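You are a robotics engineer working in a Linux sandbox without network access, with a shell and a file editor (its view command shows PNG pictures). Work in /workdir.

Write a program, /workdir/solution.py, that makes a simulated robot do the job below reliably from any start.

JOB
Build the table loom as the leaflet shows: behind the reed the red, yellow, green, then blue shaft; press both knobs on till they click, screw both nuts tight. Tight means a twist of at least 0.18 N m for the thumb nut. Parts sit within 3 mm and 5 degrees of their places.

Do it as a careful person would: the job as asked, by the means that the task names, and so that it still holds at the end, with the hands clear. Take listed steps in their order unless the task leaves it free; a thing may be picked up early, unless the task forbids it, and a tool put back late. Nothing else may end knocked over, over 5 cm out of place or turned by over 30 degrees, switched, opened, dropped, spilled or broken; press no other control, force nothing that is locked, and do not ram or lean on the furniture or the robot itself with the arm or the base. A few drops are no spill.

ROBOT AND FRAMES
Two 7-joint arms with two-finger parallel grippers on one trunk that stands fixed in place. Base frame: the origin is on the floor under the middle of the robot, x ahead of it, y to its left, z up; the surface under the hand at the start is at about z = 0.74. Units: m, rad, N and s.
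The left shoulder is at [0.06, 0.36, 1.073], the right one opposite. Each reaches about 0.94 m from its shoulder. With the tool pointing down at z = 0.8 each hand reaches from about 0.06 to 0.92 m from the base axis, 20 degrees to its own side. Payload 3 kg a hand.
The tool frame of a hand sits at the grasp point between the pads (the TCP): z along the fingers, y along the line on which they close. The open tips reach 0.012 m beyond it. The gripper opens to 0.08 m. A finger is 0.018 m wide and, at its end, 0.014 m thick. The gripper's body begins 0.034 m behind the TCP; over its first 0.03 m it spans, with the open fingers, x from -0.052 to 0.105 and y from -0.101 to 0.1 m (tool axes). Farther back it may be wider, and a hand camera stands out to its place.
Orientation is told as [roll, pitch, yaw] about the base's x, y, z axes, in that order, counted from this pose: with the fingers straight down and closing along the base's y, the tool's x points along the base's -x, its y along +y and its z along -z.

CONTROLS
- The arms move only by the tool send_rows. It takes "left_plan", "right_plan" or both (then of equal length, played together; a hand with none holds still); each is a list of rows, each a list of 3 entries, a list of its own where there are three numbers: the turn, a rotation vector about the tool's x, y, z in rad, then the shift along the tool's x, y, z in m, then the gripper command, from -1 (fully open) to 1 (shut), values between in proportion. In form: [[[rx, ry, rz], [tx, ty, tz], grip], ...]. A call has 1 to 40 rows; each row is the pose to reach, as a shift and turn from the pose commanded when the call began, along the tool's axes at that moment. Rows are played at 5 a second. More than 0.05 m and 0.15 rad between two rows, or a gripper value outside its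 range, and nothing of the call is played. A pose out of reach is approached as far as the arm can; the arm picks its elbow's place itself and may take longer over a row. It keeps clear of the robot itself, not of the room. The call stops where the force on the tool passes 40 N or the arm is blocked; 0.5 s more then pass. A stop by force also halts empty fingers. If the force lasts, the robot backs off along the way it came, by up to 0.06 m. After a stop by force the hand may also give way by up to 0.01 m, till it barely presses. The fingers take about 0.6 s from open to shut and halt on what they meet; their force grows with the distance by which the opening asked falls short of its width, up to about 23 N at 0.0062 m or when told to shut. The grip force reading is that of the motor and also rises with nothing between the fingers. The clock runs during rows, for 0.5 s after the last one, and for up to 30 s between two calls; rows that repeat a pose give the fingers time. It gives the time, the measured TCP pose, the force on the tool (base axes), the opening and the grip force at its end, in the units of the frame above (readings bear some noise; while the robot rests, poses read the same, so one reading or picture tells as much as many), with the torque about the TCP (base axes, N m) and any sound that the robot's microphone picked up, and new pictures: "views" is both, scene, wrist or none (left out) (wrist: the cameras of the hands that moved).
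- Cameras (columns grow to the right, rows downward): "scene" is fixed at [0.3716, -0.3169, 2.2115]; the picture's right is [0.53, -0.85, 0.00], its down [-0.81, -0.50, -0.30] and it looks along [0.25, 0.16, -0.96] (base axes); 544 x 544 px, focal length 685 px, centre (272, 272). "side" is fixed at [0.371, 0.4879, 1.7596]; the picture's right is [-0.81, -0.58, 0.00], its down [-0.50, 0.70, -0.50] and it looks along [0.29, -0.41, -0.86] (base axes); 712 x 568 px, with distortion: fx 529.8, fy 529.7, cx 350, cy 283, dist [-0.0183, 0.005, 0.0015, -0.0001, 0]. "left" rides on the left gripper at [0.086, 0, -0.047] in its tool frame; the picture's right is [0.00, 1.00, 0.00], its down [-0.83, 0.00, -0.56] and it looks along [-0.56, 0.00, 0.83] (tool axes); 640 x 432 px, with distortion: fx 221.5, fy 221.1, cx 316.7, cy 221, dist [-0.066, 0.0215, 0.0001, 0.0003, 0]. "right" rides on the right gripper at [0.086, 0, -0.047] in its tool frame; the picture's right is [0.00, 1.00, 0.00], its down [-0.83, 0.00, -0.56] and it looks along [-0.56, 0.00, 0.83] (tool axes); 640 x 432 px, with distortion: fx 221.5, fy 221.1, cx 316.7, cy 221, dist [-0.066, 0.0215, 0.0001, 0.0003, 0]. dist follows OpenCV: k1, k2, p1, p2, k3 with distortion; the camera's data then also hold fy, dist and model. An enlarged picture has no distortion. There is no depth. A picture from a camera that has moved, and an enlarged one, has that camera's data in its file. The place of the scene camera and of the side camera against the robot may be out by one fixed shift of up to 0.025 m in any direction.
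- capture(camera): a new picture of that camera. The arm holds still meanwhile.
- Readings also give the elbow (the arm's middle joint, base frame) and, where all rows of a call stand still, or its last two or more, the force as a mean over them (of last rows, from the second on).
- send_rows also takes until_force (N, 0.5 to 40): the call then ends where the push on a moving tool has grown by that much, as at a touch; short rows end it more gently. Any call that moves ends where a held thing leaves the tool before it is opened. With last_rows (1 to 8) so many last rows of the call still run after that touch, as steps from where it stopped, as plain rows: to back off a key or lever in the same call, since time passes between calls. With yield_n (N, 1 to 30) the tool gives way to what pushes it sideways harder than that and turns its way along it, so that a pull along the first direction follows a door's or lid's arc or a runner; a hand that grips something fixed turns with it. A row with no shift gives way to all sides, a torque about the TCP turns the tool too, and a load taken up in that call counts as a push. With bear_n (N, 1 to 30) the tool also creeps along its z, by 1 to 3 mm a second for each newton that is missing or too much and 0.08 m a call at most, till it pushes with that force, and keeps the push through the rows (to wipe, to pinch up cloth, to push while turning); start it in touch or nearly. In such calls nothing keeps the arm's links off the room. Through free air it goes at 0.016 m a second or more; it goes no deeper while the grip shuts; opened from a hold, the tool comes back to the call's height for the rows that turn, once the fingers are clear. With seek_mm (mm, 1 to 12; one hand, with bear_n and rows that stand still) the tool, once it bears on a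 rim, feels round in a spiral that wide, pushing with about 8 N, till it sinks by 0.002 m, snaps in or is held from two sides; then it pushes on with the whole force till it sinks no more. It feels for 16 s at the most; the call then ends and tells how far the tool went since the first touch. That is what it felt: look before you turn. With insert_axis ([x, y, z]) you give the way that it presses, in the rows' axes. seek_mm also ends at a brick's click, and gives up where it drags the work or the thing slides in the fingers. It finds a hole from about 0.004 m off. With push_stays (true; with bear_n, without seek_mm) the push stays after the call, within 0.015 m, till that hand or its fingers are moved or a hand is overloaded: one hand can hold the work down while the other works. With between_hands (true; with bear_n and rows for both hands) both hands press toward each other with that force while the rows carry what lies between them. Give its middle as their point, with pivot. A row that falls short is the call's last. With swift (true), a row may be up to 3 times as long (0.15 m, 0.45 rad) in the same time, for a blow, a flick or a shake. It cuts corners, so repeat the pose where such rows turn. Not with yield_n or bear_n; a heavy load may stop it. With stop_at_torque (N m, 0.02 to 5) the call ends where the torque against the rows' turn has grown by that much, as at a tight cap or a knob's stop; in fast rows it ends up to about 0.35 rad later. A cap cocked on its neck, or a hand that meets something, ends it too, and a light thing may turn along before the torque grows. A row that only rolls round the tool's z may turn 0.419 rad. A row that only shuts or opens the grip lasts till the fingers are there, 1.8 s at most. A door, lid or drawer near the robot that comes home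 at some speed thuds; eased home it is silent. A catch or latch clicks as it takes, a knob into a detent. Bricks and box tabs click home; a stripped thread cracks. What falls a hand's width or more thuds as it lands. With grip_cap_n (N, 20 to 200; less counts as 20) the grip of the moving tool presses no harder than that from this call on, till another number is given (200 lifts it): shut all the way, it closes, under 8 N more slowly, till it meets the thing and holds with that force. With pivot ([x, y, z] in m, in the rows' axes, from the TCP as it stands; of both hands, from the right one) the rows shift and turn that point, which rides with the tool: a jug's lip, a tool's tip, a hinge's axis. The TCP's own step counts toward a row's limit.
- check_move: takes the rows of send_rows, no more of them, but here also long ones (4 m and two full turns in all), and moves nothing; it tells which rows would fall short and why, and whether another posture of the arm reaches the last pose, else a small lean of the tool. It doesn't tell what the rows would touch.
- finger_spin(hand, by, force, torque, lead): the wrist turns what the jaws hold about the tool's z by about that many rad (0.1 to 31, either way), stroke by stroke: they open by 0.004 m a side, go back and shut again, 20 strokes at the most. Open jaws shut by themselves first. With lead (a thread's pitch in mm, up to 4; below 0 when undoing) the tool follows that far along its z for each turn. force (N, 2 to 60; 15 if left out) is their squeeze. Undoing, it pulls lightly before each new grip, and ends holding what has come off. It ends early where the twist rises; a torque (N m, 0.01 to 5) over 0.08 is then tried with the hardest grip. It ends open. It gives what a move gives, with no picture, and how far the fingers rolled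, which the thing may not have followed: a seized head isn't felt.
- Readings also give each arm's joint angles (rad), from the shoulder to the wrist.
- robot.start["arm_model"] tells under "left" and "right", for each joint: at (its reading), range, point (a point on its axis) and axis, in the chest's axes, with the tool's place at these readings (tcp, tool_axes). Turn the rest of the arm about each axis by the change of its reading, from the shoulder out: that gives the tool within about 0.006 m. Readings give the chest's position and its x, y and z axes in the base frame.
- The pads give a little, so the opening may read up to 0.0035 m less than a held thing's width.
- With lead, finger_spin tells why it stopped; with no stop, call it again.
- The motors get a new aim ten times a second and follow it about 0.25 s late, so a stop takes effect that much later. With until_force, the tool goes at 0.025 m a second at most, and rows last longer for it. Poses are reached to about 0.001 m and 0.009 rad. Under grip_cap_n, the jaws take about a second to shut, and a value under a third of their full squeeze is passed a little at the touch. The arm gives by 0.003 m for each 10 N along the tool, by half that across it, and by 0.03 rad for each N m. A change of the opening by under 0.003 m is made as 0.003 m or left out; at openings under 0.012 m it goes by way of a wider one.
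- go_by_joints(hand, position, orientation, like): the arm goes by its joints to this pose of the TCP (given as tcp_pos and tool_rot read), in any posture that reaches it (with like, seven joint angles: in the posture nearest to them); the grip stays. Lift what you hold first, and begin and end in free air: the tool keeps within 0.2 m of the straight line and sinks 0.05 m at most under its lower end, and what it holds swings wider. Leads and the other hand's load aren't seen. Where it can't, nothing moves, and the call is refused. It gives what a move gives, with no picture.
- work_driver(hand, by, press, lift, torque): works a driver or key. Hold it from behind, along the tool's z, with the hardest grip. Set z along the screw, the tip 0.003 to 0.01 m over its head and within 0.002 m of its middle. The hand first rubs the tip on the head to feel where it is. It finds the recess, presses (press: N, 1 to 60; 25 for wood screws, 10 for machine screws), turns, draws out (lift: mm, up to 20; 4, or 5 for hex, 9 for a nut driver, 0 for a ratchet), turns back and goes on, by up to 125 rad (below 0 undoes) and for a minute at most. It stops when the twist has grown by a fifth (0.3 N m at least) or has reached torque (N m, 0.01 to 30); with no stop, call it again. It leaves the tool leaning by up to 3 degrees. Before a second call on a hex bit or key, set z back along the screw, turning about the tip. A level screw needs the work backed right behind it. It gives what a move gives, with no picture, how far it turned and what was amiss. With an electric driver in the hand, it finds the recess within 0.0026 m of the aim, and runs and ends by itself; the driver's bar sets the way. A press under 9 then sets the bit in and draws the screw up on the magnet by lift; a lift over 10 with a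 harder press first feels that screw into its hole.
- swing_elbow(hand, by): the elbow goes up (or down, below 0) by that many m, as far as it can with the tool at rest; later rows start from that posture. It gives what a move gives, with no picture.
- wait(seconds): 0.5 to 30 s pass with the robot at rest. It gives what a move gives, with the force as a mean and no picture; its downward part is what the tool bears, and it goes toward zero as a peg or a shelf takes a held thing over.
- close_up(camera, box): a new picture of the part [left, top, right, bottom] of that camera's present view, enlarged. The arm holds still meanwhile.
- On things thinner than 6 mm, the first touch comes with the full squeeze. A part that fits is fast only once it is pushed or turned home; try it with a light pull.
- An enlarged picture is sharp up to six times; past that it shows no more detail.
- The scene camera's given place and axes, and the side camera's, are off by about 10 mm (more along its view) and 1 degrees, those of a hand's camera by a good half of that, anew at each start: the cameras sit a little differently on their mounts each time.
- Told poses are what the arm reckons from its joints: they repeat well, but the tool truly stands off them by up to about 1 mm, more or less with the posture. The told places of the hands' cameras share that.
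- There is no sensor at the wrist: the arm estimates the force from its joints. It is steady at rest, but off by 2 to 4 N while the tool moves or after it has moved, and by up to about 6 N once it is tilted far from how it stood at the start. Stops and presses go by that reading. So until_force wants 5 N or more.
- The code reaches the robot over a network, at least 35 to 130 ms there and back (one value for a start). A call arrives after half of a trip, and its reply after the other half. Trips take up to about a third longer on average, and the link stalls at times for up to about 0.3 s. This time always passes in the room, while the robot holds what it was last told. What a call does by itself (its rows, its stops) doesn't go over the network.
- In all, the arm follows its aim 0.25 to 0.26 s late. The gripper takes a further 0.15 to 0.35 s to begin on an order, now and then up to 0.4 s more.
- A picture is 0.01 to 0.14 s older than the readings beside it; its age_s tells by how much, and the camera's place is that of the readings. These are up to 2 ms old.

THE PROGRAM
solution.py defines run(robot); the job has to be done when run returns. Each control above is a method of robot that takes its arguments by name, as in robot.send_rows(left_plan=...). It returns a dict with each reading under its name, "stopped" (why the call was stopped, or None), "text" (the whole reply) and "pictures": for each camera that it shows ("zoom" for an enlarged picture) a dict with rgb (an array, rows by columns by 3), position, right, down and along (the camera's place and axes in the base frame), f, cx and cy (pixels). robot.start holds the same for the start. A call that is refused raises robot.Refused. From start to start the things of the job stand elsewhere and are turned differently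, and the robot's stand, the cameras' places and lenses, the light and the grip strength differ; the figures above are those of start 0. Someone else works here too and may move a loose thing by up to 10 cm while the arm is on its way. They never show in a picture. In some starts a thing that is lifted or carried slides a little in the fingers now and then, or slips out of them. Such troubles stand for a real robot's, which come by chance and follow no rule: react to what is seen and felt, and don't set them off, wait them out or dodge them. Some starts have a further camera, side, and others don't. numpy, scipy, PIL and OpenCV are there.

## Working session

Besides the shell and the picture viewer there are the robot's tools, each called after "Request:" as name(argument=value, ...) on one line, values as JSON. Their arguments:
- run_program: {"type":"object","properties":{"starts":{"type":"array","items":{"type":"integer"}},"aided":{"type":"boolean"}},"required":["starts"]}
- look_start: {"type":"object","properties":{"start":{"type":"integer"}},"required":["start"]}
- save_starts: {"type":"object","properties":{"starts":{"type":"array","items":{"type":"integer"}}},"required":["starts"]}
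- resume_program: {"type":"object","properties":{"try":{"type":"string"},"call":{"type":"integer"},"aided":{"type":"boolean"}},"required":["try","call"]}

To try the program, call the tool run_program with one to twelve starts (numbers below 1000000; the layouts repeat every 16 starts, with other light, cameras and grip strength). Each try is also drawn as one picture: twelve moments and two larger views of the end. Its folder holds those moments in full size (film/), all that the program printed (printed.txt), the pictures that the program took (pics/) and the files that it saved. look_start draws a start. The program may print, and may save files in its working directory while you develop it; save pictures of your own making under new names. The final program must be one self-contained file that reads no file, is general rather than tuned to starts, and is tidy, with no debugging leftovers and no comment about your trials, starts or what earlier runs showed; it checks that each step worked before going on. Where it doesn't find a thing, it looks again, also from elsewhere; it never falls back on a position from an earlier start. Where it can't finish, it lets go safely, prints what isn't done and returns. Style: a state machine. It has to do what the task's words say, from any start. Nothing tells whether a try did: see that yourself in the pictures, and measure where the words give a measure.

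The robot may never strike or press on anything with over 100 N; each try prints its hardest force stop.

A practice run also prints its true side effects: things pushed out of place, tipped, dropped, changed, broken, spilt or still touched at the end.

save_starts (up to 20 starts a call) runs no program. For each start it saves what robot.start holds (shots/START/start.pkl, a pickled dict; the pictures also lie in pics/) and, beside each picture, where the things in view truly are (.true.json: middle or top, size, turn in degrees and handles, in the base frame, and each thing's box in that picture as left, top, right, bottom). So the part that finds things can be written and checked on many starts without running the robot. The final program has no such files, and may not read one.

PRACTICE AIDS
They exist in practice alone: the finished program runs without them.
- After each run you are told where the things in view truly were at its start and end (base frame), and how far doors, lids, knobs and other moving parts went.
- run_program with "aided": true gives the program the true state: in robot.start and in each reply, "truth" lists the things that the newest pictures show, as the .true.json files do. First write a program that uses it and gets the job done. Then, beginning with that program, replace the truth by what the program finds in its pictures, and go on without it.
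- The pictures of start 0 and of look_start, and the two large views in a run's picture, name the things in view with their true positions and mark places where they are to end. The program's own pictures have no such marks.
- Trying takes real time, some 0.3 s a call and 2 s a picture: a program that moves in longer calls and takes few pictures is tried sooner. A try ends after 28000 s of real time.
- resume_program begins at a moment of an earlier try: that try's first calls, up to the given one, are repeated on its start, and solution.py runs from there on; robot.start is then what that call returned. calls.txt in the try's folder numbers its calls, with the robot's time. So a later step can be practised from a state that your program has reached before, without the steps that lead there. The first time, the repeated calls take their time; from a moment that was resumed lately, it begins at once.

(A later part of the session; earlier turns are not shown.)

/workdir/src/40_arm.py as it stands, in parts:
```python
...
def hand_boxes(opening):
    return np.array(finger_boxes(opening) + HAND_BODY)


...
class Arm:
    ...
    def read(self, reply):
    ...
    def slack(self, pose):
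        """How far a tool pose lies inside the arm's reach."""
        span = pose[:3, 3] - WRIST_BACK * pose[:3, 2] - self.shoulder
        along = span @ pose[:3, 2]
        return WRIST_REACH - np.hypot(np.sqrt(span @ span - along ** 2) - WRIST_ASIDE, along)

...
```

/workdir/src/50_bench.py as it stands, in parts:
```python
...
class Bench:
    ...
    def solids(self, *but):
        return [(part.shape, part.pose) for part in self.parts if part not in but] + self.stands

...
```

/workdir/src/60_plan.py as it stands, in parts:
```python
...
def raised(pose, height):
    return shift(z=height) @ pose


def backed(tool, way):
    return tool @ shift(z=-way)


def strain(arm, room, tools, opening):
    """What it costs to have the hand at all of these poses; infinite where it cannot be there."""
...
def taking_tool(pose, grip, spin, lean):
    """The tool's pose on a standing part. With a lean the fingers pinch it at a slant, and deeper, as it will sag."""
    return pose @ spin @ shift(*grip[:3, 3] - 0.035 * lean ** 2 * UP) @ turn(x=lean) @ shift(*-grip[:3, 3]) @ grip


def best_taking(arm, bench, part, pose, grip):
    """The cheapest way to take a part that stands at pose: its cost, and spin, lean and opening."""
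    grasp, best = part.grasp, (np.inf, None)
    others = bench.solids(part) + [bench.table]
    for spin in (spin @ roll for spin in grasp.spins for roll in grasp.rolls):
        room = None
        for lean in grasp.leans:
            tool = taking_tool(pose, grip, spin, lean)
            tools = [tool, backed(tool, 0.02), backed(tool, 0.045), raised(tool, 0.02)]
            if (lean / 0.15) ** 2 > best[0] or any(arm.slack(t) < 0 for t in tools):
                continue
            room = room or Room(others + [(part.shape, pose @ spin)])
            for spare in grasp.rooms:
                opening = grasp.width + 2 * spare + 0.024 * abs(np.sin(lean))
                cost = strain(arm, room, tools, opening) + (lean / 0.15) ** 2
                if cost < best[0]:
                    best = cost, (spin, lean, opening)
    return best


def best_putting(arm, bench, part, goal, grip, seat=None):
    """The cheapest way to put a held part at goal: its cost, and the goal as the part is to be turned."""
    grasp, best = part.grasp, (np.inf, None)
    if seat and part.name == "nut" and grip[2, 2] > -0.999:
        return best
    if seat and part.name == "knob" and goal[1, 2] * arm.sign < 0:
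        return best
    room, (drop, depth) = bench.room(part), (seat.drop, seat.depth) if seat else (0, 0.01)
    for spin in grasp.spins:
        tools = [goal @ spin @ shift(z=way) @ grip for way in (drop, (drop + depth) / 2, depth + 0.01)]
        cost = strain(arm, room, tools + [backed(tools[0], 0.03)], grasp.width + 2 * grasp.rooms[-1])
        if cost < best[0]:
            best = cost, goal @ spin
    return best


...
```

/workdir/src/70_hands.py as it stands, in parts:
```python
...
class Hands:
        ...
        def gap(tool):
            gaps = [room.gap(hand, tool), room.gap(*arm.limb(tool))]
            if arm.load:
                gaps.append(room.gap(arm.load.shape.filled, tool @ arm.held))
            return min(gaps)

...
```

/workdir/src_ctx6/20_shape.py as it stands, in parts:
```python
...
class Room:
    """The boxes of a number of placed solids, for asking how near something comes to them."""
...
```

```bash
cd /workdir && python3 - <<'EOF'
import re
p='src/60_plan.py';s=open(p).read()
old=s[s.index('def best_taking'):s.index('def best_putting')]
new='''def best_taking(arm, bench, part, pose, grip):
    """The cheapest way to take a part that stands at pose: its cost, and spin, lean and opening."""
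    grasp, best = part.grasp, (np.inf, None)
    others, holding = bench.room(part), hand_boxes(grasp.width)
    for spin in (spin @ roll for spin in grasp.spins for roll in grasp.rolls):
        room = None
        for lean in grasp.leans:
            tool = taking_tool(pose, grip, spin, lean)
            tools, lifted = [tool, backed(tool, 0.02), backed(tool, 0.045)], raised(tool, 0.02)
            if (lean / 0.15) ** 2 > best[0] or any(arm.slack(t) < 0 for t in tools + [lifted]):
                continue
            if others.gap(holding, lifted, 0.002) < 0.002:
                continue
            room = room or Room(bench.solids(part) + [bench.table, (part.shape, pose @ spin)])
            for spare in grasp.rooms:
                opening = grasp.width + 2 * spare + 0.024 * abs(np.sin(lean))
                cost = strain(arm, room, tools, opening) + (lean / 0.15) ** 2
                if cost < best[0]:
                    best = cost, (spin, lean, opening)
    return best


'''
s=s.replace(old,new)
open(p,'w').write(s)
EOF
export OMP_NUM_THREADS=1; (timeout 560 python3 dev/p2.py 0 1 2 3 4 5 6 7 > tmp/p2a.txt 2>&1 &) ; timeout 560 python3 dev/p2.py 8 9 10 11 12 13 14 15 > tmp/p2b.txt 2>&1; sleep 5; cat tmp/p2a.txt tmp/p2b.txt
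```

```text
0 30s n20 base:L0.8(t0 o117 h26)@0.61,-0.06 warpR:R3.1(t0 o0 h1) clothknob:L5.8(t45 o0 h19) warpknob:L4.8(t40 o0 h19) green:R5.5(t0 o-12 h104 l-8) reed:R10.7(t0 o0 h139 l-20)
1 57s n22 PARKknob:L5.9(t0 o0 h19)@0.54,0.25 7s PARKknob:L7.3(t0 o0 h19)@0.57,0.13 8s base:L1.7(t-10 o-117 h28)@0.61,-0.06 warpknob:R5.7(t45 o0 h19) clothknob:R6.1(t40 o0 h19) leftpost:R2.0(t-10 o-28 h157) 5s green:R5.4(t0 o-12 h104 l-8) reed:R10.7(t0 o0 h139 l-20)
2 39s n21 base:R1.7(t-10 o-117 h28)@0.61,-0.16 warpknob:R5.7(t45 o0 h19) clothknob:R5.6(t40 o0 h19) backbeam:R5.1(t20 o20 h19) frontbeam:L4.0(t0 o-20 h19) green:R5.8(t0 o-12 h104 l-12) PARKnut:L2.6(t0 o0 h16)@0.54,0.21 reed:R11.1(t0 o0 h139 l-20)
3 51s n22 PARKnut:L2.3(t0 o0 h16)@0.57,0.11 base:R2.8(t-20 o-117 h28)@0.61,-0.11 warpknob:R5.7(t45 o0 h19) PARKknob:L6.1(t0 o0 h19)@0.54,0.32 10s clothknob:R5.0(t40 o0 h19) frontbeam:L3.9(t0 o40 h19) rightpost:R3.5(t-30 o-28 h157) green:R5.1(t0 o-12 h104 l-8) reed:R10.7(t0 o0 h139 l-20)
4 40s n21 PARKnut:L2.1(t0 o0 h16)@0.54,0.06 base:R2.2(t-10 o-117 h28)@0.61,-0.16 warpknob:R5.8(t45 o0 h19) clothknob:R5.0(t40 o0 h19) backbeam:R5.1(t20 o20 h19) frontbeam:L3.2(t-10 o-20 h19) rightpost:R6.2(t-30 o-40 h157 l-8) green:R5.5(t0 o-12 h104 l-8) reed:R11.2(t0 o15 h139 l-20)
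5 43s n20 base:L1.0(t0 o-117 h26)@0.61,-0.11 warpknob:R5.7(t45 o0 h19) clothknob:R4.8(t40 o0 h19) leftpost:R1.5(t-10 o-28 h157) 5s rightpost:R3.3(t-30 o-14 h157) green:R5.4(t0 o-12 h104 l-8) rightnut:L3.0(t0 o0 h14) reed:R10.6(t0 o0 h139 l-20) reedcap:L4.0(t0 o-20 h28)
6 46s n21 PARKknob:L6.6(t0 o0 h19)@0.54,0.20 6s base:L2.9(t-20 o-117 h28)@0.61,-0.11 warpknob:R5.7(t45 o0 h19) clothknob:R4.8(t40 o0 h19) backbeam:L3.1(t-10 o-20 h19) frontbeam:L3.9(t-10 o-20 h19) green:R5.0(t0 o-12 h104 l-8) castletop:L3.9(t0 o20 h14) reed:R10.8(t0 o0 h139 l-20)
7 51s n22 base:L0.7(t0 o-117 h26)@0.61,0.04 warpR:R3.4(t0 o0 h1) PARKknob:L6.6(t0 o0 h19)@0.54,0.32 10s warpknob:R6.5(t45 o0 h19) PARKknob:L7.1(t0 o0 h19)@0.54,0.32 10s clothknob:R5.8(t40 o0 h19) green:R5.6(t0 o-12 h104 l-12) reed:R13.0(t0 o0 h139 l-24)
8 57s n22 base:L0.7(t0 o-117 h26)@0.61,0.04 PARKknob:L6.2(t0 o0 h19)@0.54,0.29 11s warpknob:R6.1(t45 o0 h19) PARKknob:L6.2(t0 o0 h19)@0.54,0.29 10s clothknob:R5.2(t40 o0 h19) leftpost:R2.6(t0 o-28 h157) 5s green:R5.8(t0 o-12 h104 l-12) reed:R12.9(t0 o0 h139 l-24) reedcap:L4.3(t0 o-20 h28)
9 54s n23 PARKbeam:L2.1(t0 o0 h19)@0.54,0.20 PARKknob:L6.8(t0 o0 h19)@0.60,0.08 9s PARKnut:L2.5(t0 o0 h16)@0.60,0.14 base:L1.8(t-10 o-117 h28)@0.61,-0.11 warpknob:R10.1(t45 o0 h19) clothknob:R9.3(t40 o0 h19) leftpost:R1.5(t-10 o-28 h157) 5s green:R5.6(t0 o-12 h104 l-8) reed:R10.7(t0 o0 h139 l-20)
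10 50s n21 PARKknob:L6.1(t0 o0 h19)@0.54,0.16 8s base:L1.0(t0 o117 h26)@0.61,-0.06 warpR:R3.1(t0 o0 h1) clothknob:L5.9(t45 o0 h19) warpknob:L5.0(t40 o0 h19) rightpost:R1.5(t-10 o-28 h157) 6s green:R5.3(t0 o-12 h104 l-8) reed:R10.7(t0 o0 h139 l-20)
11 49s n22 PARKbeam:L2.4(t0 o0 h19)@0.78,0.13 PARKknob:L5.8(t0 o0 h19)@0.54,0.13 7s base:L2.2(t-10 o-117 h28)@0.61,-0.06 warpR:R5.3(t0 o0 h2) warpknob:R5.7(t45 o0 h19) clothknob:R4.9(t40 o0 h19) leftpost:R1.5(t10 o28 h157) 5s green:R5.5(t0 o-12 h104 l-8) reed:R10.5(t0 o0 h139 l-20)
12 48s n21 base:L0.7(t0 o-117 h26)@0.61,-0.01 warpR:R6.4(t0 o0 h2) warpknob:R5.9(t45 o0 h19) PARKknob:L6.2(t0 o0 h19)@0.54,0.27 8s clothknob:R4.9(t40 o0 h19) leftpost:R1.5(t10 o28 h157) 5s green:R5.6(t0 o-12 h104 l-8) reed:R10.9(t0 o0 h139 l-20)
13 44s n22 PARKknob:L6.9(t0 o0 h19)@0.54,0.28 7s PARKnut:L2.2(t0 o0 h16)@0.63,0.16 base:L2.2(t-10 o-117 h28)@0.61,-0.06 warpknob:R5.7(t45 o0 h19) clothknob:R4.8(t40 o0 h19) green:R5.4(t0 o-12 h104 l-8) reed:R10.6(t0 o0 h139 l-20)
14 48s n22 PARKknob:L6.3(t0 o0 h19)@0.54,0.19 9s base:L2.6(t-20 o-117 h28)@0.61,-0.06 warpknob:R5.7(t45 o0 h19) clothknob:R4.9(t40 o0 h19) frontbeam:L3.1(t0 o20 h19) leftpost:R1.5(t10 o28 h157) 5s green:R5.4(t0 o-12 h104 l-8) PARKnut:L4.0(t-15 o0 h16)@0.78,0.49 reed:R10.7(t0 o0 h139 l-20)
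15 49s n21 base:L1.3(t0 o-117 h26)@0.61,-0.06 warpknob:R6.1(t45 o0 h19) PARKknob:L5.9(t0 o0 h19)@0.54,0.22 7s clothknob:R4.8(t40 o0 h19) frontbeam:L3.2(t0 o20 h19) rightpost:R4.6(t-20 o-28 h157 l-8) green:R5.5(t0 o-12 h104 l-8) reed:R10.7(t0 o0 h139 l-20)
```

```bash
cd /workdir && cat dev/x_w.py; sed -n 1,400p src/35_find.py
```

```text
def _insert(self):
    move=self.move;arm,part,seat=move.arm,move.part,move.seat
    def trial(dx,dy,s,over,inset=2.5):
        goal=move.goal@shift(dx*MM,dy*MM)
        end=s*part.shape.bounds[1,0]
        def at(x,z,rise): return goal@shift(end+s*x*MM,0,z*MM)@turn(y=s*rise*MM/abs(2*end))@shift(-end)@inverse(arm.held)
        t=P.t
        arm.go(at(-inset,19,8),step=0.008)
        o=six(inverse(move.goal)@arm.pose@arm.held)
        arm.aim=arm.pose
        way=[at(-inset,z,8) for z in (17,15,13,11,11)]+[at(x,11,8) for x in (-inset/2,0,over,over)]+[at(over,11,r) for r in (6,4,2,0,0)]+[at(0,9.5,0)]*2
        st=arm.play(way,until_force=12)
        F=arm.force
        self.feel(arm,[arm.look(apply(arm.pose@arm.held,part.shape.corners))])
        ends=apply(inverse(move.goal)@part.pose,part.shape.bounds*(1,0,0))[:,2]*1e3
        print('T',(dx,dy,s,over),'OK ' if ends.max()<12.5 else 'BAD',bool(st),ends,six(inverse(move.goal)@part.pose)[:2],F,'%.1fs'%(P.t-t))
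        self.withdraw()
    for s,over in ((1,1.2),(-1,1.2),(1,2.0)):
        for dx,dy in ((0,0),(1,0),(-1,0),(1.8,0),(-1.8,0),(0,1),(0,-1)): trial(dx,dy,s,over)
        b0=self.bench.base.pose;self.aim();print('base moved',six(inverse(b0)@self.bench.base.pose))
    raise Stop
Builder.insert=_insert
# ---------------------------------------------------------------- finding the parts

TABLE_Z = 0.74
FARTHEST = 1.0
GRAIN = 0.002
# Colours as warmth, greenness and lightness against the table top, with their scatter.
PAINTS = {
    "table": ((0.0, 0.0, -0.05), (0.10, 0.05, 0.30)),
    "pine": ((0.68, 0.07, 0.43), (0.30, 0.10, 0.27)),
    "cherry": ((1.08, -0.01, 0.10), (0.25, 0.10, 0.27)),
    "walnut": ((0.88, -0.03, -0.16), (0.25, 0.10, 0.27)),
    "cream": ((0.37, 0.02, 0.60), (0.15, 0.08, 0.22)),
    "black": ((0.26, -0.02, -0.30), (0.07, 0.05, 0.40)),
    "brass": ((1.05, 0.20, 0.15), (0.40, 0.11, 0.50)),
    "red": ((1.20, -0.40, -0.15), (0.35, 0.15, 0.35)),
    "yellow": ((1.25, 0.36, 0.30), (0.35, 0.12, 0.35)),
    "green": ((0.30, 0.40, -0.13), (0.25, 0.15, 0.35)),
    "blue": ((-0.55, -0.16, -0.10), (0.20, 0.10, 0.35)),
}


class Kind:
    """A sort of part: its solid, its colour, and the face (in mm) that it shows from above."""

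    def __init__(self, shape, paint, face, rest=0, count=1, flips=False):
        self.shape, self.paint, self.count, self.flips = SHAPES[shape], paint, count, flips
        self.form = shape
        self.rest = TABLE_Z + rest * MM
        length, width, self.height = np.array(face) * MM
        self.round = length == width
        if self.round:
            angle = np.linspace(0, 2 * np.pi, 20, endpoint=False)
            self.normals = np.c_[np.cos(angle), np.sin(angle)]
            self.rim, self.weights = self.normals * length / 2, np.full(20, 1.5 / 20)
            self.inside, self.beyond = self.rim * 0.68, self.rim + self.normals * 0.009
        else:
            sides = [(x * length, s * width / 2) for s in (-1, 1) for x in np.linspace(-0.47, 0.47, 14)]
            ends = [(s * length / 2, y * width) for s in (-1, 1) for y in (-0.25, 0, 0.25)]
            self.rim, self.normals = np.array(sides + ends), np.array([(0, 1)] * 28 + [(1, 0)] * 6)
            self.weights = np.array([1 / 28] * 28 + [0.5 / 6] * 6)
            aside = max(0.2 * width, width / 2 - 0.045)
            self.inside = np.array([(x * length, s * aside) for x in np.linspace(-0.46, 0.46, 12) for s in (-1, 1)])
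            self.beyond = np.array([(s * (length / 2 + 0.008), 0) for s in (-1, 1)])
        self.margin = np.abs(self.rim).max() * 1.5 + 0.012


SHAFT_ORDER = ("red", "yellow", "green", "blue")
KINDS = {
    "base": Kind("base", "walnut", (270, 324, 26), flips=True),
    "side": Kind("side", "pine", (300, 16, 100), count=2),
    "post": Kind("post", "pine", (106, 22, 166), count=2, flips=True),
    "reed": Kind("reed", "pine", (170, 8, 135), rest=5),
    **{paint + " shaft": Kind("shaft", paint, (166, 6, 105), rest=5) for paint in SHAFT_ORDER},
    "cloth roller": Kind("roller", "blue", (140, 31, 0), rest=21, flips=True),
    "warp roller": Kind("roller", "cream", (140, 31, 0), rest=21, flips=True),
    "beam": Kind("beam", "cherry", (268, 16, 26), count=2),
    "castle top": Kind("top", "cherry", (212, 44, 16)),
    "reed cap": Kind("cap", "cherry", (190, 22, 24)),
    "knob": Kind("knob", "black", (33, 33, 23), count=2),
    "nut": Kind("nut", "brass", (25.4, 25.4, 16), count=2),
}


def colours(rgb):
    log = np.log(rgb + 6)
    return np.stack([log[..., 0] - log[..., 2], log[..., 1] - (log[..., 0] + log[..., 2]) / 2, log.mean(-1)], -1)


def likeness(view, paint, rgb):
    middle, scatter = np.array(PAINTS[paint])
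    return np.exp(-0.5 * np.sum(((colours(rgb) - view.white - middle) / scatter) ** 2, -1))


def plan_view(view, image, bounds, z, grain=GRAIN):
    """The picture laid on a level plane; rows run along x and columns along y. Also tells what is covered."""
    xs, ys = (np.arange(low, high, grain) for low, high in np.transpose(bounds))
    pixels = view.project(np.stack(np.meshgrid(xs, ys, [z], indexing="ij"), -1)[:, :, 0])
    return view.sample(image, np.clip(pixels, -9, 9999)), view.shows(pixels)


def bare(views, bounds, z, grain=GRAIN):
    """Where some picture looks through the level z onto the bare table."""
    maps = []
    for view in views:
        table = cv2.erode((likeness(view, "table", view.tone ** 2 - 8) > 0.3).astype(np.uint8), np.ones((5, 5)))
        table, covered = plan_view(view, table, bounds, z, grain)
        maps.append((table > 0) & covered)
    return np.any(maps, 0)


def propose(view, kind, wide, room, most=4):
    """Upright poses at which the picture shows something like the kind's top face, within the room of a map."""
    tone, covered = plan_view(view, view.tone, wide, kind.rest + kind.height)
    paint = np.minimum(1.6 * likeness(view, kind.paint, tone ** 2 - 8), 1) * covered * room - 0.5 * ~room
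    tone = cv2.GaussianBlur(tone, (0, 0), 0.6)
    slopes = np.stack(np.gradient(tone, axis=(0, 1)), -1) * covered[..., None, None]
    seeds = cv2.dilate((paint > 0.3).astype(np.uint8), np.ones((7, 7) if kind.round else (1, 1)))
    rim = int(kind.margin / GRAIN)
    seeds = np.argwhere(seeds[rim:-rim, rim:-rim]) + rim
    if not len(seeds):
        return []
    yaws = np.zeros(1) if kind.round else np.arange(0, np.pi, min(0.06, 0.003 / np.abs(kind.rim).max()))
    turns = np.array([[np.cos(yaws), np.sin(yaws)], [-np.sin(yaws), np.cos(yaws)]]).transpose(2, 0, 1)
    columns = paint.shape[1]

    def offsets(points):
        return np.rint(points @ turns / GRAIN).astype(int) @ [columns, 1]

    spots, paint = seeds @ [columns, 1], paint.ravel().astype(np.float32)
    rough = sum(paint[spots[:, None] + column] for column in offsets(kind.inside[::3]).T).ravel()
    keep = np.argpartition(-rough, min(len(rough) - 1, 30000))[:30000]
    spot, yaw = spots[keep // len(yaws), None], keep % len(yaws)
    step = slopes.reshape(-1, 3, 2)[spot + offsets(kind.rim)[yaw]]
    step = np.linalg.norm(np.einsum("npcd,npd->npc", step, (kind.normals @ turns)[yaw]), axis=2)
    score = paint[spot + offsets(kind.inside)[yaw]].mean(1) - 0.5 * paint[spot + offsets(kind.beyond)[yaw]].clip(0).mean(1)
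    score = score + step / (step + 0.5) @ kind.weights
    places = wide[0] + seeds[keep // len(yaws)] * GRAIN
    found = []
    while len(found) < most and score.max() > 0.6:
        best = score.argmax()
        found.append((score[best], upright(*places[best], kind.rest, yaws[yaw[best]])))
        score[np.linalg.norm(places - places[best], axis=1) < 0.012] = 0
    return found


def tinted(view, paint):
    """The view with no other steps in tone than those at the border of a paint."""
    mask = copy.copy(view)
    mask.tone = np.dstack([2 * np.minimum(5 * likeness(view, paint, view.tone ** 2 - 8), 1)] * 3).astype(np.float32)
    return mask


def spots(view, kind, pose, flat, others):
    """The colours that a view shows at points on the level of a part's top face; covered ones are left out."""
    points = apply(pose, np.c_[flat, np.full(len(flat), kind.height)])
    pixels = view.project(points)
    seen = view.shows(pixels) & ~view.hidden(points, others)
    return view.sample(view.rgb, pixels[None])[0, seen]


def painted(view, kind, pose, others=()):
    """How much of a part's top face is in view at pose, and how well that has its colour and ends where it should."""
    inside = spots(view, kind, pose, kind.inside, others)
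    if not len(inside):
        return 0.0, 0.0
    match = np.minimum(5 * likeness(view, kind.paint, inside), 1).mean()
    if kind.round:
        beyond = spots(view, kind, pose, kind.beyond, list(others) + [(kind.shape, pose)])
        contrast = np.linalg.norm(colours(beyond) - np.median(colours(inside), 0), axis=1)
        match *= (np.minimum(contrast / 0.25, 1) ** 2).mean() if len(beyond) else 0.5
    if kind.form == "roller":
        long_end = spots(view, kind, pose, [(0.132, y) for y in np.linspace(-0.008, 0.008, 17)], others)
        match *= np.clip(np.ptp(colours(long_end)[:, 2]) / 0.5, 0.6, 1) if len(long_end) else 0.8
    return len(inside) / len(kind.inside), match


def locate(views, kind, pose, others=(), play=0.005):
    """Fits a part, by its coloured piece first if it has one. Returns its pose and a merit from 0 to 1."""
    shares = []
    if kind.form in MARKS:
        mark = MARKS[kind.form]
        pose, agreed = settle([tinted(view, kind.paint) for view in views], mark, pose, standing(mark, play), others)
        play, shares = min(play, 0.002), [agreed]
    pose, agreed = settle(views, kind.shape, pose, standing(kind.shape, play), others)
    return pose, np.mean(shares + [agreed]) * max(painted(view, kind, pose, others) for view in views)[1]


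def weigh(views, kind, pose, others):
    """Fits a proposal in the two views that show it best. Returns its merit, from 0 to 1, and its pose."""
    def worth(view):
        sight_line = pose[:3, 3] - view.pose[:3, 3]
        return painted(view, kind, pose, others)[0] ** 2 * view.focal * -sight_line[2] / (sight_line @ sight_line)

    worths = np.array([worth(view) for view in views])
    chosen = [views[k] for k in np.argsort(-worths)[:2] if worths[k] > 0.4 * worths.max()]
    best = 0.0, pose
    for flip in (0, np.pi)[:1 + kind.flips]:
        fits = [locate([view], kind, pose @ turn(z=flip), others, 0.008) for view in chosen]
        merits = [merit * min(1, 0.4 + painted(view, kind, at, others)[0]) for view, (at, merit) in zip(chosen, fits)]
        if merits and np.mean(merits) > best[0]:
            best = np.mean(merits), fits[int(np.argmax(merits))][0]
    return best


def footprint(shape, pose, origin, grain=GRAIN):
    """The outline of a solid from above, in the cells of a plan view."""
    return cv2.convexHull(np.rint((apply(pose, shape.corners)[:, 1::-1] - origin[::-1]) / grain).astype(np.int32))


def candidates(views, kind, bounds, others=()):
    """All likely poses of a kind with their merits, best first."""
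    wide = np.array(bounds) + [[-kind.margin], [kind.margin]]
    levels = {"post": (0.05, 0.5, 0.95), "side": (0.1, 0.6)}.get(kind.form, (0.95,))
    room = np.ones(plan_view(views[0], views[0].tone, wide, 0)[1].shape, np.uint8)
    for level in levels:
        room[bare(views, wide, kind.rest + level * kind.height)] = 0
    for shape, pose in others:
        if shape is not STANDS.get(kind.form):
            cv2.fillConvexPoly(room, footprint(shape, pose, wide[0]), 0)
    proposals = sorted((p for view in views for p in propose(view, kind, wide, room > 0)), key=lambda p: -p[0])
    tried = []
    for score, pose in proposals:
        if len(tried) < 3 + 2 * kind.count and all(apart(pose, known)[0] > 0.008 for known in tried):
            tried.append(pose)
    return sorted((weigh(views, kind, pose, others) for pose in tried), key=lambda c: -c[0])


def rough_place(views, kind, bounds):
    """Where the views on the whole put a large part, however their cameras sit; None if they show none."""
    wide = np.array(bounds) + [[-kind.margin], [kind.margin]]
    room = np.ones(plan_view(views[0], views[0].tone, wide, 0)[1].shape, bool)
    found = sorted((p for view in views for p in propose(view, kind, wide, room, 1)), key=lambda p: -p[0])
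    if not found:
        return None
    best = found[0][1]
    alike = np.array([(*pose[:2, 3], wrap(yaw_of(pose) - yaw_of(best), np.pi)) for _, pose in found])
    x, y, yaw = alike[np.all(np.abs(alike - alike[0]) < (0.03, 0.03, 0.06), 1)].mean(0)
    return upright(x, y, kind.rest, yaw_of(best) + yaw)


def table_white(view):
    """The colour of the table top, which is the bluest large thing under the camera."""
    below = view.pose[:2, 3]
    rgb, covered = plan_view(view, view.rgb, [below + (0.03, -0.45), below + (0.45, 0.45)], TABLE_Z, 0.01)
    found = colours(rgb[covered])
    return np.median(found[found[:, 0] < np.percentile(found[:, 0], 40)], 0)


def table_bounds(views):
    """The near and far corner of the table top, as far as the hands can work on it."""
    area, grain = np.array([(0.2, -1.3), (FARTHEST, 1.3)]), 0.004
    top = cv2.morphologyEx(bare(views, area, TABLE_Z, grain).astype(np.uint8), cv2.MORPH_OPEN, np.ones((3, 3)))
    _, labels, sizes, _ = cv2.connectedComponentsWithStats(cv2.dilate(top, np.ones((9, 9))))
    top = (top > 0) & (labels == 1 + sizes[1:, cv2.CC_STAT_AREA].argmax())
    front = int(np.median(top.argmax(0)[top.any(0)]))
    strip = np.flatnonzero(top[front:front + 25].mean(0) > 0.4)
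    return area[0] + grain * np.array([(front, strip[0]), (np.flatnonzero(top.any(1))[-1], strip[-1])])
```

```bash
cd /workdir && cat src/30_view.py; cat tools/build.py
```

```text
# ---------------------------------------------------------------- fitting solids to pictures

NARROWING = (0.0015, 0.0008, 0.0004, 0.0003)


class View:
    """An enlarged, undistorted picture with the pose of its camera."""

    def __init__(self, picture, mount=None):
        self.rgb = np.asarray(picture["rgb"], np.float32)
        self.tone = cv2.GaussianBlur(np.sqrt(self.rgb + 8), (0, 0), 0.7)
        self.focal = float(picture["f"])
        self.centre = np.array([picture["cx"], picture["cy"]], float) - 0.5
        self.size = np.array(self.rgb.shape[1::-1])
        axes = np.array([picture["right"], picture["down"], picture["along"]], float).T
        self.told = shift(*picture["position"])
        self.told[:3, :3] = Rotation.from_matrix(axes).as_matrix()
        self.pose = self.told if mount is None else self.told @ mount
        self.own, self.load = [], []
        self.white = np.zeros(3)

    def pixel(self, seen):
        """Where points, given in the camera's frame, fall in the picture."""
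        return seen[..., :2] / np.maximum(seen[..., 2:], 1e-3) * self.focal + self.centre

    def project(self, points):
        return self.pixel(apply(inverse(self.pose), points))

    def shows(self, pixels, margin=2):
        return np.all((pixels > margin) & (pixels < self.size - 1 - margin), -1)

    def sample(self, image, pixels):
        return cv2.remap(image, pixels.astype(np.float32), None, cv2.INTER_LINEAR, borderMode=cv2.BORDER_REPLICATE)

    def hidden(self, points, others):
        """Which points are covered by the camera's own fingers, by what they hold or by other solids."""
        covered = np.zeros(len(points), bool)
        for shape, pose in list(others) + self.own + self.load:
            back = inverse(pose)
            covered |= shape.hides(apply(back, self.pose[:3, 3]), apply(back, points), 0.0007)
        return covered


class Sight:
    """The visible edges of one solid in one view, and the contrast across each of them."""

    def __init__(self, view, shape, pose, reach, others=()):
        self.view = view
        local = inverse(view.pose) @ pose
        eye = inverse(local)[:3, 3]
        points, tangents = shape.outline(eye)
        seen = apply(local, points)
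        pixels = view.pixel(seen)
        run = view.pixel(apply(local, points + 0.001 * tangents)) - pixels
        scale = view.focal / np.maximum(seen[:, 2], 1e-3)
        good = (seen[:, 2] > 0.02) & view.shows(pixels, 4) & (np.linalg.norm(run, axis=1) > 0.0002 * scale)
        good[good] = ~shape.hides(eye, points[good])
        good[good] = ~view.hidden(apply(pose, points[good]), others)
        self.points, self.tangents, self.scale = points[good], tangents[good], scale[good]
        run = unit(run[good])
        self.normals = run[:, ::-1] * [1, -1]
        self.start = np.sum(pixels[good] * self.normals, 1)
        self.count = int(good.sum())
        self.target, self.weight = self.start.copy(), np.zeros(self.count)
        if self.count:
            self.half = int(np.clip(reach * np.percentile(self.scale, 90), 3, 90)) + 2
            steps = np.arange(-self.half - 1, self.half + 2)
            line = pixels[good][:, None] + steps[:, None] * self.normals[:, None]
            tone = sum(view.sample(view.tone, line + k * run[:, None]) for k in (-1.5, 0, 1.5)) / 3
            self.slope = np.linalg.norm(tone[:, 2:] - tone[:, :-2], axis=2) * view.shows(line[:, 1:-1])
            rim = np.pad(self.slope, ((0, 0), (1, 1)), constant_values=np.inf)
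            self.peaks = (self.slope >= rim[:, 2:]) & (self.slope > rim[:, :-2])
            self.strength = np.clip((self.slope - 0.15) / (self.slope + 0.5), 0, 1)

    def across(self, local):
        return np.sum(self.view.pixel(apply(local, self.points)) * self.normals, 1)

    def choose(self, local, width):
        """Takes for each edge point the clearest step in tone within about width of where it is expected."""
        if not self.count:
            return
        expected = self.across(local) - self.start + self.half
        spread = np.maximum(width * self.scale, 1.0)[:, None]
        near = np.exp(-0.5 * ((np.arange(2 * self.half + 1) - expected[:, None]) / spread) ** 2)
        merit = self.strength * self.peaks * near
        rows, best = np.arange(self.count), np.clip(merit.argmax(1), 1, 2 * self.half - 1)
        before, top, after = (self.slope[rows, best + k] for k in (-1, 0, 1))
        fine = np.clip(0.5 * (before - after) / np.minimum(before - 2 * top + after, -1e-6), -0.5, 0.5)
        self.target = self.start + best + fine - self.half
        self.weight = self.strength[rows, best] * (merit[rows, best] > 0.02)

    def misses(self, local):
        """How far each edge point lies from its step, in units of the expected scatter."""
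        return (self.across(local) - self.target) / np.hypot(0.4, 0.00015 * self.scale)

    def agreement(self, local):
        return (self.weight > 0.1) & (np.abs(self.misses(local)) < 2.5)


def agreed_share(sights, place, numbers):
    """The share of edge points that lie on a step in tone; the long edges and those at either end count alike."""
    agreed, counts = np.zeros((2, 3))
    for k, sight in enumerate(sights):
        if sight.count:
            group = np.where(np.abs(sight.tangents[:, 0]) > 0.7, 0, np.where(sight.points[:, 0] > 0, 1, 2))
            agreed += np.bincount(group, sight.agreement(place(numbers, k)), 3)
            counts += np.bincount(group, minlength=3)
    return float(np.sum(agreed / (counts + 4)) / max(np.sum(counts / (counts + 4)), 1.5))


def solve(sights, place, spread, start=None, widths=NARROWING):
    """Robust least squares. place(numbers, k) is the solid's pose in the camera of sight k.

    spread tells how far each number is expected from zero. A width of None keeps the chosen steps.
    Returns the numbers and their standard errors.
    """
    spread = np.asarray(spread, float)
    free = np.flatnonzero(spread)
    numbers = np.zeros(len(spread)) if start is None else np.array(start, float)
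    errors = spread.copy()
    used = [k for k, sight in enumerate(sights) if sight.count]
    if not used:
        return numbers, errors

    def misses(trial):
        return np.concatenate([sights[k].misses(place(trial, k)) for k in used])

    for width in widths:
        if width:
            for k in used:
                sights[k].choose(place(numbers, k), width)
        weight = np.concatenate([sights[k].weight for k in used])
        limit = max(1.5, (width or 0.003) / 0.0004)
        now = misses(numbers)
        slopes = np.stack([(misses(numbers + 1e-6 * np.eye(len(spread))[j]) - now) / 1e-6 for j in free], 1)
        step = np.zeros(len(free))
        for _ in range(5):
            trust = 0.1 * weight / (1 + ((now + slopes @ step) / limit) ** 2) ** 2
            normal = (slopes.T * trust) @ slopes + np.diag(spread[free] ** -2.0)
            step = -np.linalg.solve(normal, (slopes.T * trust) @ now + numbers[free] / spread[free] ** 2)
        numbers[free] += step
        errors[free] = np.sqrt(np.diag(np.linalg.inv(normal)))
    return numbers, errors


def scan(sights, place, ranges):
    """Tries a grid of numbers (ranges: the values of each) and returns those under which the edges fit best."""
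    grid = np.array(list(itertools.product(*ranges)), float)
    score = np.zeros(len(grid))
    for k, sight in enumerate(sights):
        if not sight.count:
            continue
        some = slice(None, None, 1 + sight.count // 350)
        zero = sight.across(place(np.zeros(len(ranges)), k))
        slopes = np.stack([(sight.across(place(1e-5 * e, k)) - zero) / 1e-5 for e in np.eye(len(ranges))])
        blur = max(0.8, 0.0005 * np.median(sight.scale))
        merit = (sight.strength * sight.peaks)[some].astype(np.float32)
        merit = np.minimum(cv2.GaussianBlur(merit, (0, 1), blur) * blur * 2.5, 0.8)
        merit[:, [0, -1]] = 0
        index = (grid @ slopes[:, some] + (zero - sight.start)[some] + sight.half + 0.5).astype(np.int32)
        score += merit[np.arange(len(merit)), np.clip(index, 0, 2 * sight.half)].sum(1) * some.step
    return grid[score.argmax()]


def settle(views, shape, pose, spread, others=(), pivot=(0, 0, 0)):
    """Fits a solid that may have shifted and turned about pivot by as much as spread tells, axis by axis.

    Returns its pose and how well its edges agree.
    """
    there, back = pose @ shift(*pivot), inverse(shift(*pivot))
    seen_from = [inverse(view.pose) @ there for view in views]

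    def place(numbers, k):
        return seen_from[k] @ twist(numbers) @ back

    extent = np.abs(shape.corners - pivot).max(0)
    spans = spread * np.r_[1, 1, 1, np.maximum(np.roll(extent, 1), np.roll(extent, 2))]
    steps = np.where((spans >= np.sort(spans)[-3]) & (spans > 0.0012), np.minimum(np.ceil(spans / 0.0007), 8), 0)
    ranges = [np.arange(-count, count + 1) * most / max(count, 1) for count, most in zip(steps, spread)]
    numbers = scan([Sight(view, shape, pose, 1.8 * spans.max(), others) for view in views], place, ranges)
    sights = [Sight(view, shape, there @ twist(numbers) @ back, 0.004, others) for view in views]
    numbers, _ = solve(sights, place, spread, numbers, np.minimum(NARROWING, max(spread[:3])))
    return there @ twist(numbers) @ back, agreed_share(sights, place, numbers)


def standing(shape, play):
    """The spread of a solid that stands on the table within play of where it is expected."""
    lever = np.abs(shape.bounds[:, :2]).max()
    return np.array([play, play, 0.001, 0.002, 0.002, min(0.05, 0.7 * play / lever) * (lever > 0.02)])


def calibrate(views, shape, mount, pose):
    """Refines how a hand's camera sits on its mount, from several views of one solid. Returns mount, pose, merit."""
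    sights = []
    for view in views:
        view.pose = view.told @ mount
        local = inverse(view.pose) @ pose

        def alone(numbers, _):
            return local @ twist(numbers)

        across, rise, yaws = np.arange(-18, 18.1, 1.2) * MM, np.arange(-12, 13, 3) * MM, np.arange(-3, 4) * 0.5 * DEG
        numbers = scan([Sight(view, shape, pose, 0.03)], alone, [across, across, rise, [0], [0], yaws])
        for _ in range(2):
            sight = Sight(view, shape, pose @ twist(numbers), 0.005)
            numbers, _ = solve([sight], alone, [0.01] * 3 + [0.02] * 3, numbers, (0.003, 0.002, 0.001, 0.0005))
        sights.append(sight)

    def place(numbers, k):
        return inverse(views[k].pose @ twist(numbers[:6])) @ pose @ twist(numbers[6:])

    spread = [0.006] * 3 + [0.01] * 3 + [0.01, 0.01, 0.0005, 0.0005, 0.0005, 0.02]
    numbers, _ = solve(sights, place, spread, widths=(None, None, None, 0.001, 0.0005, 0.0003))
    worst = min(sight.agreement(place(numbers, k)).mean() if sight.count else 0 for k, sight in enumerate(sights))
    return mount @ twist(numbers[:6]), pose @ twist(numbers[6:]), worst


"""build.py [final] | [dev] [resume=RUNDIR:N] [stop=STATE[:count]] [x=dev/file.py] [state=NAME] [pics]"""
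import sys,glob,base64,pickle,os
os.chdir('/workdir')
src=''.join(open(f).read() for f in sorted(glob.glob('src/*.py')))
args=dict((a.split('=',1)+[''])[:2] for a in sys.argv[1:])
if 'final' in args:
    import re;src=re.sub(r'(?m)^ *note\(.*\n','',src)
    open('solution.py','w').write(src.rstrip()+'\n');sys.exit()
conf=dict(stop=args.get('stop'),state=args.get('state'),quiet='loud' not in args,blob=None)
if 'resume' in args:
    d,n=args['resume'].split(':');d=glob.glob(f'runs/{d}*')[0]
    f=glob.glob(f'{d}/ck_{int(n):03d}_*.pkl')[0];conf['blob']=base64.b64encode(open(f,'rb').read()).decode()
    print('resume',os.path.basename(d),os.path.basename(f))
src+='\n\nCONF=%r\n'%conf+open('dev/wrap.py').read()
if 'x' in args: src+='\n'+open(args['x']).read()
open('solution.py','w').write(src)
```

```bash
cd /workdir && ls runs | tail -12; for d in runs/035*; do echo $d; awk '/sight c/{name=$5" "$6" "$7} /held/{printf "%s:%s ", name, $2}' $d/log.txt | tr ' ' '\n' | paste -sd' ' | sed 's/ [LRlr]:/:/g; s/ [lr] :/:/g' | fold -w 220; done
```

```text
029_start1
030_start1
031_start1
032_start1
033_start1
034_start1
035_start1000
035_start1001
035_start1002
035_start1003
037_start1003
038_start1003
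runs/035_start1000
right side:1.00 right side:0.98 right side:1.00 right side:0.98 left side:0.92 left side:0.94 left side:0.86 left side:0.89 left side:0.88 left side:0.85 left side:0.98 left side:0.90 left side:0.94 left side:0.98 warp r
oller:0.94 warp roller:0.93 warp roller:0.98 warp roller:0.87 warp roller:0.86 warp roller:0.88 warp roller:0.84 warp roller:0.89 warp roller:0.88 warp roller:0.86 warp roller:0.88 warp roller:0.86 warp roller:0.89 warp 
roller:0.89 warp roller:0.83 warp roller:0.81 warp roller:0.83 warp roller:0.86 warp roller:0.88 warp roller:0.85 warp roller:0.88 warp roller:0.87 warp roller:0.86 warp roller:0.88 warp roller:0.88 warp roller:0.84 warp
 roller:0.88 warp roller:0.86 warp roller:0.87 warp roller:0.86 warp roller:0.87 warp roller:0.87 warp roller:0.87 warp roller:0.88 warp roller:0.88 warp roller:0.85 warp roller:0.89 warp roller:0.90 warp roller:0.88 war
p roller:0.88 warp roller:0.87 warp roller:0.89 warp roller:0.89 warp roller:0.86 warp roller:0.85 warp roller:0.87 warp roller:0.86 warp roller:0.88 warp roller:0.86 warp roller:0.89 warp roller:0.86 warp roller:0.86 wa
rp roller:0.87 warp roller:0.90 warp roller:0.84 warp roller:0.87 warp roller:0.84 warp roller:0.86 warp roller:0.88 warp roller:0.90 warp roller:0.95 warp roller:0.92 warp roller:0.91 warp roller:0.87 warp roller:0.86 w
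arp roller:0.87 warp roller:0.88 warp roller:0.88 warp roller:0.88 warp roller:0.88 warp roller:0.87 warp roller:0.90 warp roller:0.94 warp roller:0.95 warp roller:0.96 warp roller:0.91 warp roller:0.90 warp roller:0.89 
warp roller:0.96 warp roller:0.95 warp roller:0.96 warp roller:1.00 warp roller:0.95 warp roller:0.93 warp roller:0.89 warp roller:0.95 warp roller:0.95 warp roller:0.93 warp roller:0.91 warp roller:0.93 warp roller:0.90
 warp roller:0.91 warp roller:0.95 warp roller:0.93 warp roller:0.96 warp roller:0.93 warp roller:0.93 warp roller:0.91 warp roller:0.94 warp roller:0.92 warp roller:0.92 warp roller:0.92 warp roller:0.88 warp roller:0.9
0 warp roller:0.92 warp roller:0.95 warp roller:0.93 warp roller:0.91 warp roller:0.94 warp roller:0.95 warp roller:0.91 warp roller:0.91 warp roller:0.90 warp roller:0.87 warp roller:0.90 warp roller:0.90 warp roller:0.
87 warp roller:0.86 warp roller:0.87 warp roller:0.90 warp roller:0.86 warp roller:0.87 warp roller:0.89 warp roller:0.88 warp roller:0.90 warp roller:0.86 warp roller:0.91 warp roller:0.89 warp roller:0.84 warp roller:0
.89 warp roller:0.85 warp roller:0.87 warp roller:0.86 warp roller:0.85 warp roller:0.83 warp roller:0.86 warp roller:0.85 warp roller:0.84 warp roller:0.87 warp roller:0.85 warp roller:0.85 warp roller:0.39 warp roller:
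0.39 warp roller:0.31 warp roller:0.35 warp roller:0.32 warp roller:0.28 warp roller:0.92 warp roller:0.89
runs/035_start1001
park knob:0.96 park nut:0.93 right side:0.95 right side:0.98 right side:0.97 right side:1.00 left side:0.82 left side:0.88 left side:0.87 left side:0.88 left side:0.89 left side:0.90 left side:0.89 left side:0.88 warp ro
ller:0.87 warp roller:0.87 warp roller:send_rows cloth roller:0.85 cloth roller:0.87 cloth roller:0.86 cloth roller:0.92
runs/035_start1002
park knob:0.98 left side:0.83 left side:0.91 left side:0.95 left side:0.97 left side:0.85 left side:0.98 left side:0.90 left side:0.89 left side:0.96 left side:0.98 left side:0.96 right side:0.92 right side:0.89 right si
de:0.90 right side:0.95 right side:0.87 right side:0.89 right side:0.85 right side:0.86 right side:0.86 right side:0.91 warp roller:0.88 warp roller:0.85 warp roller:0.82 warp roller:0.94 cloth roller:0.77 cloth roller:0
.85 cloth roller:0.82 cloth roller:0.86 cloth knob:0.91 warp knob:1.00 front beam:0.97 front beam:0.98 front beam:0.98 front beam:0.98 front beam:0.98 front beam:0.96 front beam:0.97 front beam:0.98 front beam:0.98 front
 beam:0.96 front beam:0.98 front beam:0.98 back beam:0.93 back beam:1.00 back beam:0.96 back beam:0.94 back beam:0.97 back beam:0.99 back beam:1.00 back beam:0.98 back beam:0.98 back beam:0.98 back beam:0.99 back beam:0.
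97 right post:0.89 right post:0.90 right post:0.93 right post:0.93 left post:0.65 left post:0.85 left post:0.89 left post:0.88 red shaft:0.99 red shaft:0.99 red shaft:1.00 red shaft:0.99 yellow shaft:send_rows yellow sha
ft:1.00 yellow shaft:0.99 yellow shaft:1.00 yellow shaft:1.00 green shaft:0.98 green shaft:0.92 green shaft:0.99 green shaft:0.99 blue shaft:0.98 blue shaft:0.96 blue shaft:1.00 blue shaft:1.00 castle top:send_rows castl
e top:0.95 castle top:0.98 castle top:0.86 castle top:0.97 left nut:0.80 left nut:0.94 left nut:0.90 left nut:0.92 left nut:0.93 left nut:0.88 left nut:0.90 left nut:0.81 left nut:0.88 left nut:0.86 left nut:0.90 left nu
t:0.98 left nut:0.86 left nut:0.92 left nut:0.92 left nut:0.82 left nut:0.89 left nut:0.81 left nut:0.90 left nut:0.86 left nut:0.89 left nut:0.88 left nut:0.74 left nut:0.86 left nut:0.88 left nut:0.86 left nut:0.84 lef
t nut:0.75 left nut:0.70
runs/035_start1003
park knob:0.95 right side:0.96 right side:0.97 right side:0.97 right side:0.96 right side:0.88 right side:0.96 right side:0.96 right side:0.94 right side:0.97 right side:0.94 right side:0.91 right side:0.97 right side:0.
97 right side:0.97 right side:0.98 right side:0.90 right side:0.96 right side:0.98 right side:0.99 right side:0.97 right side:0.97 right side:0.89 right side:0.96 right side:0.96 right side:0.96 right side:0.96 right sid
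e:0.99 right side:0.96 right side:0.96 right side:0.98 right side:0.98 right side:0.99 right side:0.95 right side:0.92 right side:0.97 right side:0.97 right side:0.97 right side:0.97 right side:0.96 right side:0.92 right
 side:0.97 right side:0.89 right side:0.94 right side:0.99 right side:0.98 right side:0.90 right side:0.98 right side:0.98 right side:0.93 right side:0.93 right side:0.97 right side:0.93 right side:0.95 right side:0.98 r
ight side:0.92 right side:0.94 right side:0.96 right side:0.97 right side:0.97 right side:0.92 right side:0.97 right side:0.95 right side:0.99 right side:0.87 right side:0.98 right side:0.99 right side:0.93 right side:0.
98 right side:0.98 right side:0.99 left side:0.95 left side:0.93 left side:0.92 left side:0.96 warp roller:0.89 warp roller:0.86 warp roller:0.88 warp roller:0.91 cloth roller:0.90 cloth roller:0.86 cloth roller:0.91 clo
th roller:0.91 warp knob:0.96 cloth knob:0.95 back beam:0.58 back beam:0.56 back beam:0.97 back beam:0.65
```

```bash
cd /workdir && for d in runs/035*; do echo $d; grep -h "Setback\|TEXT" $d/log.txt | cut -c1-170 | uniq -c | head -40; done
```

```text
runs/035_start1000
      2 Setback: the warp roller does not go in
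      1    TEXT send_rows ['stops so far: 1, the hardest at 41 N', 'stopped in row 4 (right hand): the force on the tool passed its limit at 41 N (the readings are from after the
     31    TEXT send_rows ['stops so far: 1, the hardest at 41 N']
      1 Setback: the loom is not where it was
     22    TEXT send_rows ['stops so far: 1, the hardest at 41 N']
      1 Setback: the loom is not where it was
     18    TEXT send_rows ['stops so far: 1, the hardest at 41 N']
      1 Setback: the warp roller has slipped out of the fingers
     23    TEXT send_rows ['stops so far: 1, the hardest at 41 N']
      1    TEXT send_rows ['heard: thud', 'stops so far: 1, the hardest at 41 N']
      4    TEXT send_rows ['stops so far: 1, the hardest at 41 N']
      1    TEXT send_rows ['stops so far: 2, the hardest at 41 N', 'stopped in row 14 (right hand): the force on the tool passed its limit at 41 N (the readings are from after th
      1 Setback: the cloth roller has slipped out of the fingers
     22    TEXT send_rows ['stops so far: 2, the hardest at 41 N']
      1 Setback: no cloth roller is in sight
     16    TEXT send_rows ['stops so far: 2, the hardest at 41 N']
      1 Setback: no cloth roller is in sight
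     15    TEXT send_rows ['stops so far: 2, the hardest at 41 N']
      1 Setback: no cloth roller is in sight
     16    TEXT send_rows ['stops so far: 2, the hardest at 41 N']
      1 Setback: no cloth roller is in sight
     17    TEXT send_rows ['stops so far: 2, the hardest at 41 N']
      1 Setback: no cloth roller is in sight
     16    TEXT send_rows ['stops so far: 2, the hardest at 41 N']
      1 Setback: no cloth roller is in sight
     18    TEXT send_rows ['stops so far: 2, the hardest at 41 N']
      1 Setback: no cloth roller is in sight
     16    TEXT send_rows ['stops so far: 2, the hardest at 41 N']
      1 Setback: no cloth roller is in sight
     15    TEXT send_rows ['stops so far: 2, the hardest at 41 N']
      1 Setback: no cloth roller is in sight
      1    TEXT send_rows ['stops so far: 2, the hardest at 41 N']
runs/035_start1001
      2 Setback: the right camera does not make out the base
      1    TEXT send_rows ['stopped in row 5 (right hand): the held thing left the tool; the commanded pose is now the measured one']
      1 Setback: the warp roller has slipped out of the fingers
     12 Setback: no warp roller is in sight
runs/035_start1002
      1 Setback: the knob is not between the fingers
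      2    TEXT send_rows ['heard: snap']
      1    TEXT send_rows ['stopped in row 5 (right hand): the held thing left the tool; the commanded pose is now the measured one']
      1 Setback: the yellow shaft has slipped out of the fingers
      1    TEXT send_rows ['stopped in row 4 (left hand): the held thing left the tool; the commanded pose is now the measured one']
      1 Setback: the castle top has slipped out of the fingers
      2    TEXT finger_spin ['the twist at the wrist rose to the torque asked for']
      1 Setback: the left nut does not get tight
      1    TEXT finger_spin ['heard: thud', 'the grip shut on nothing']
      6    TEXT finger_spin ['the jaws are shut, and hold nothing']
      1 Setback: the left nut does not get tight
     10 Setback: no hand can bring the left nut to its place
runs/035_start1003
      1 Setback: the right side does not go in
      2    TEXT send_rows ['heard: snap']
     14 Setback: no hand can bring the front beam to its place
```

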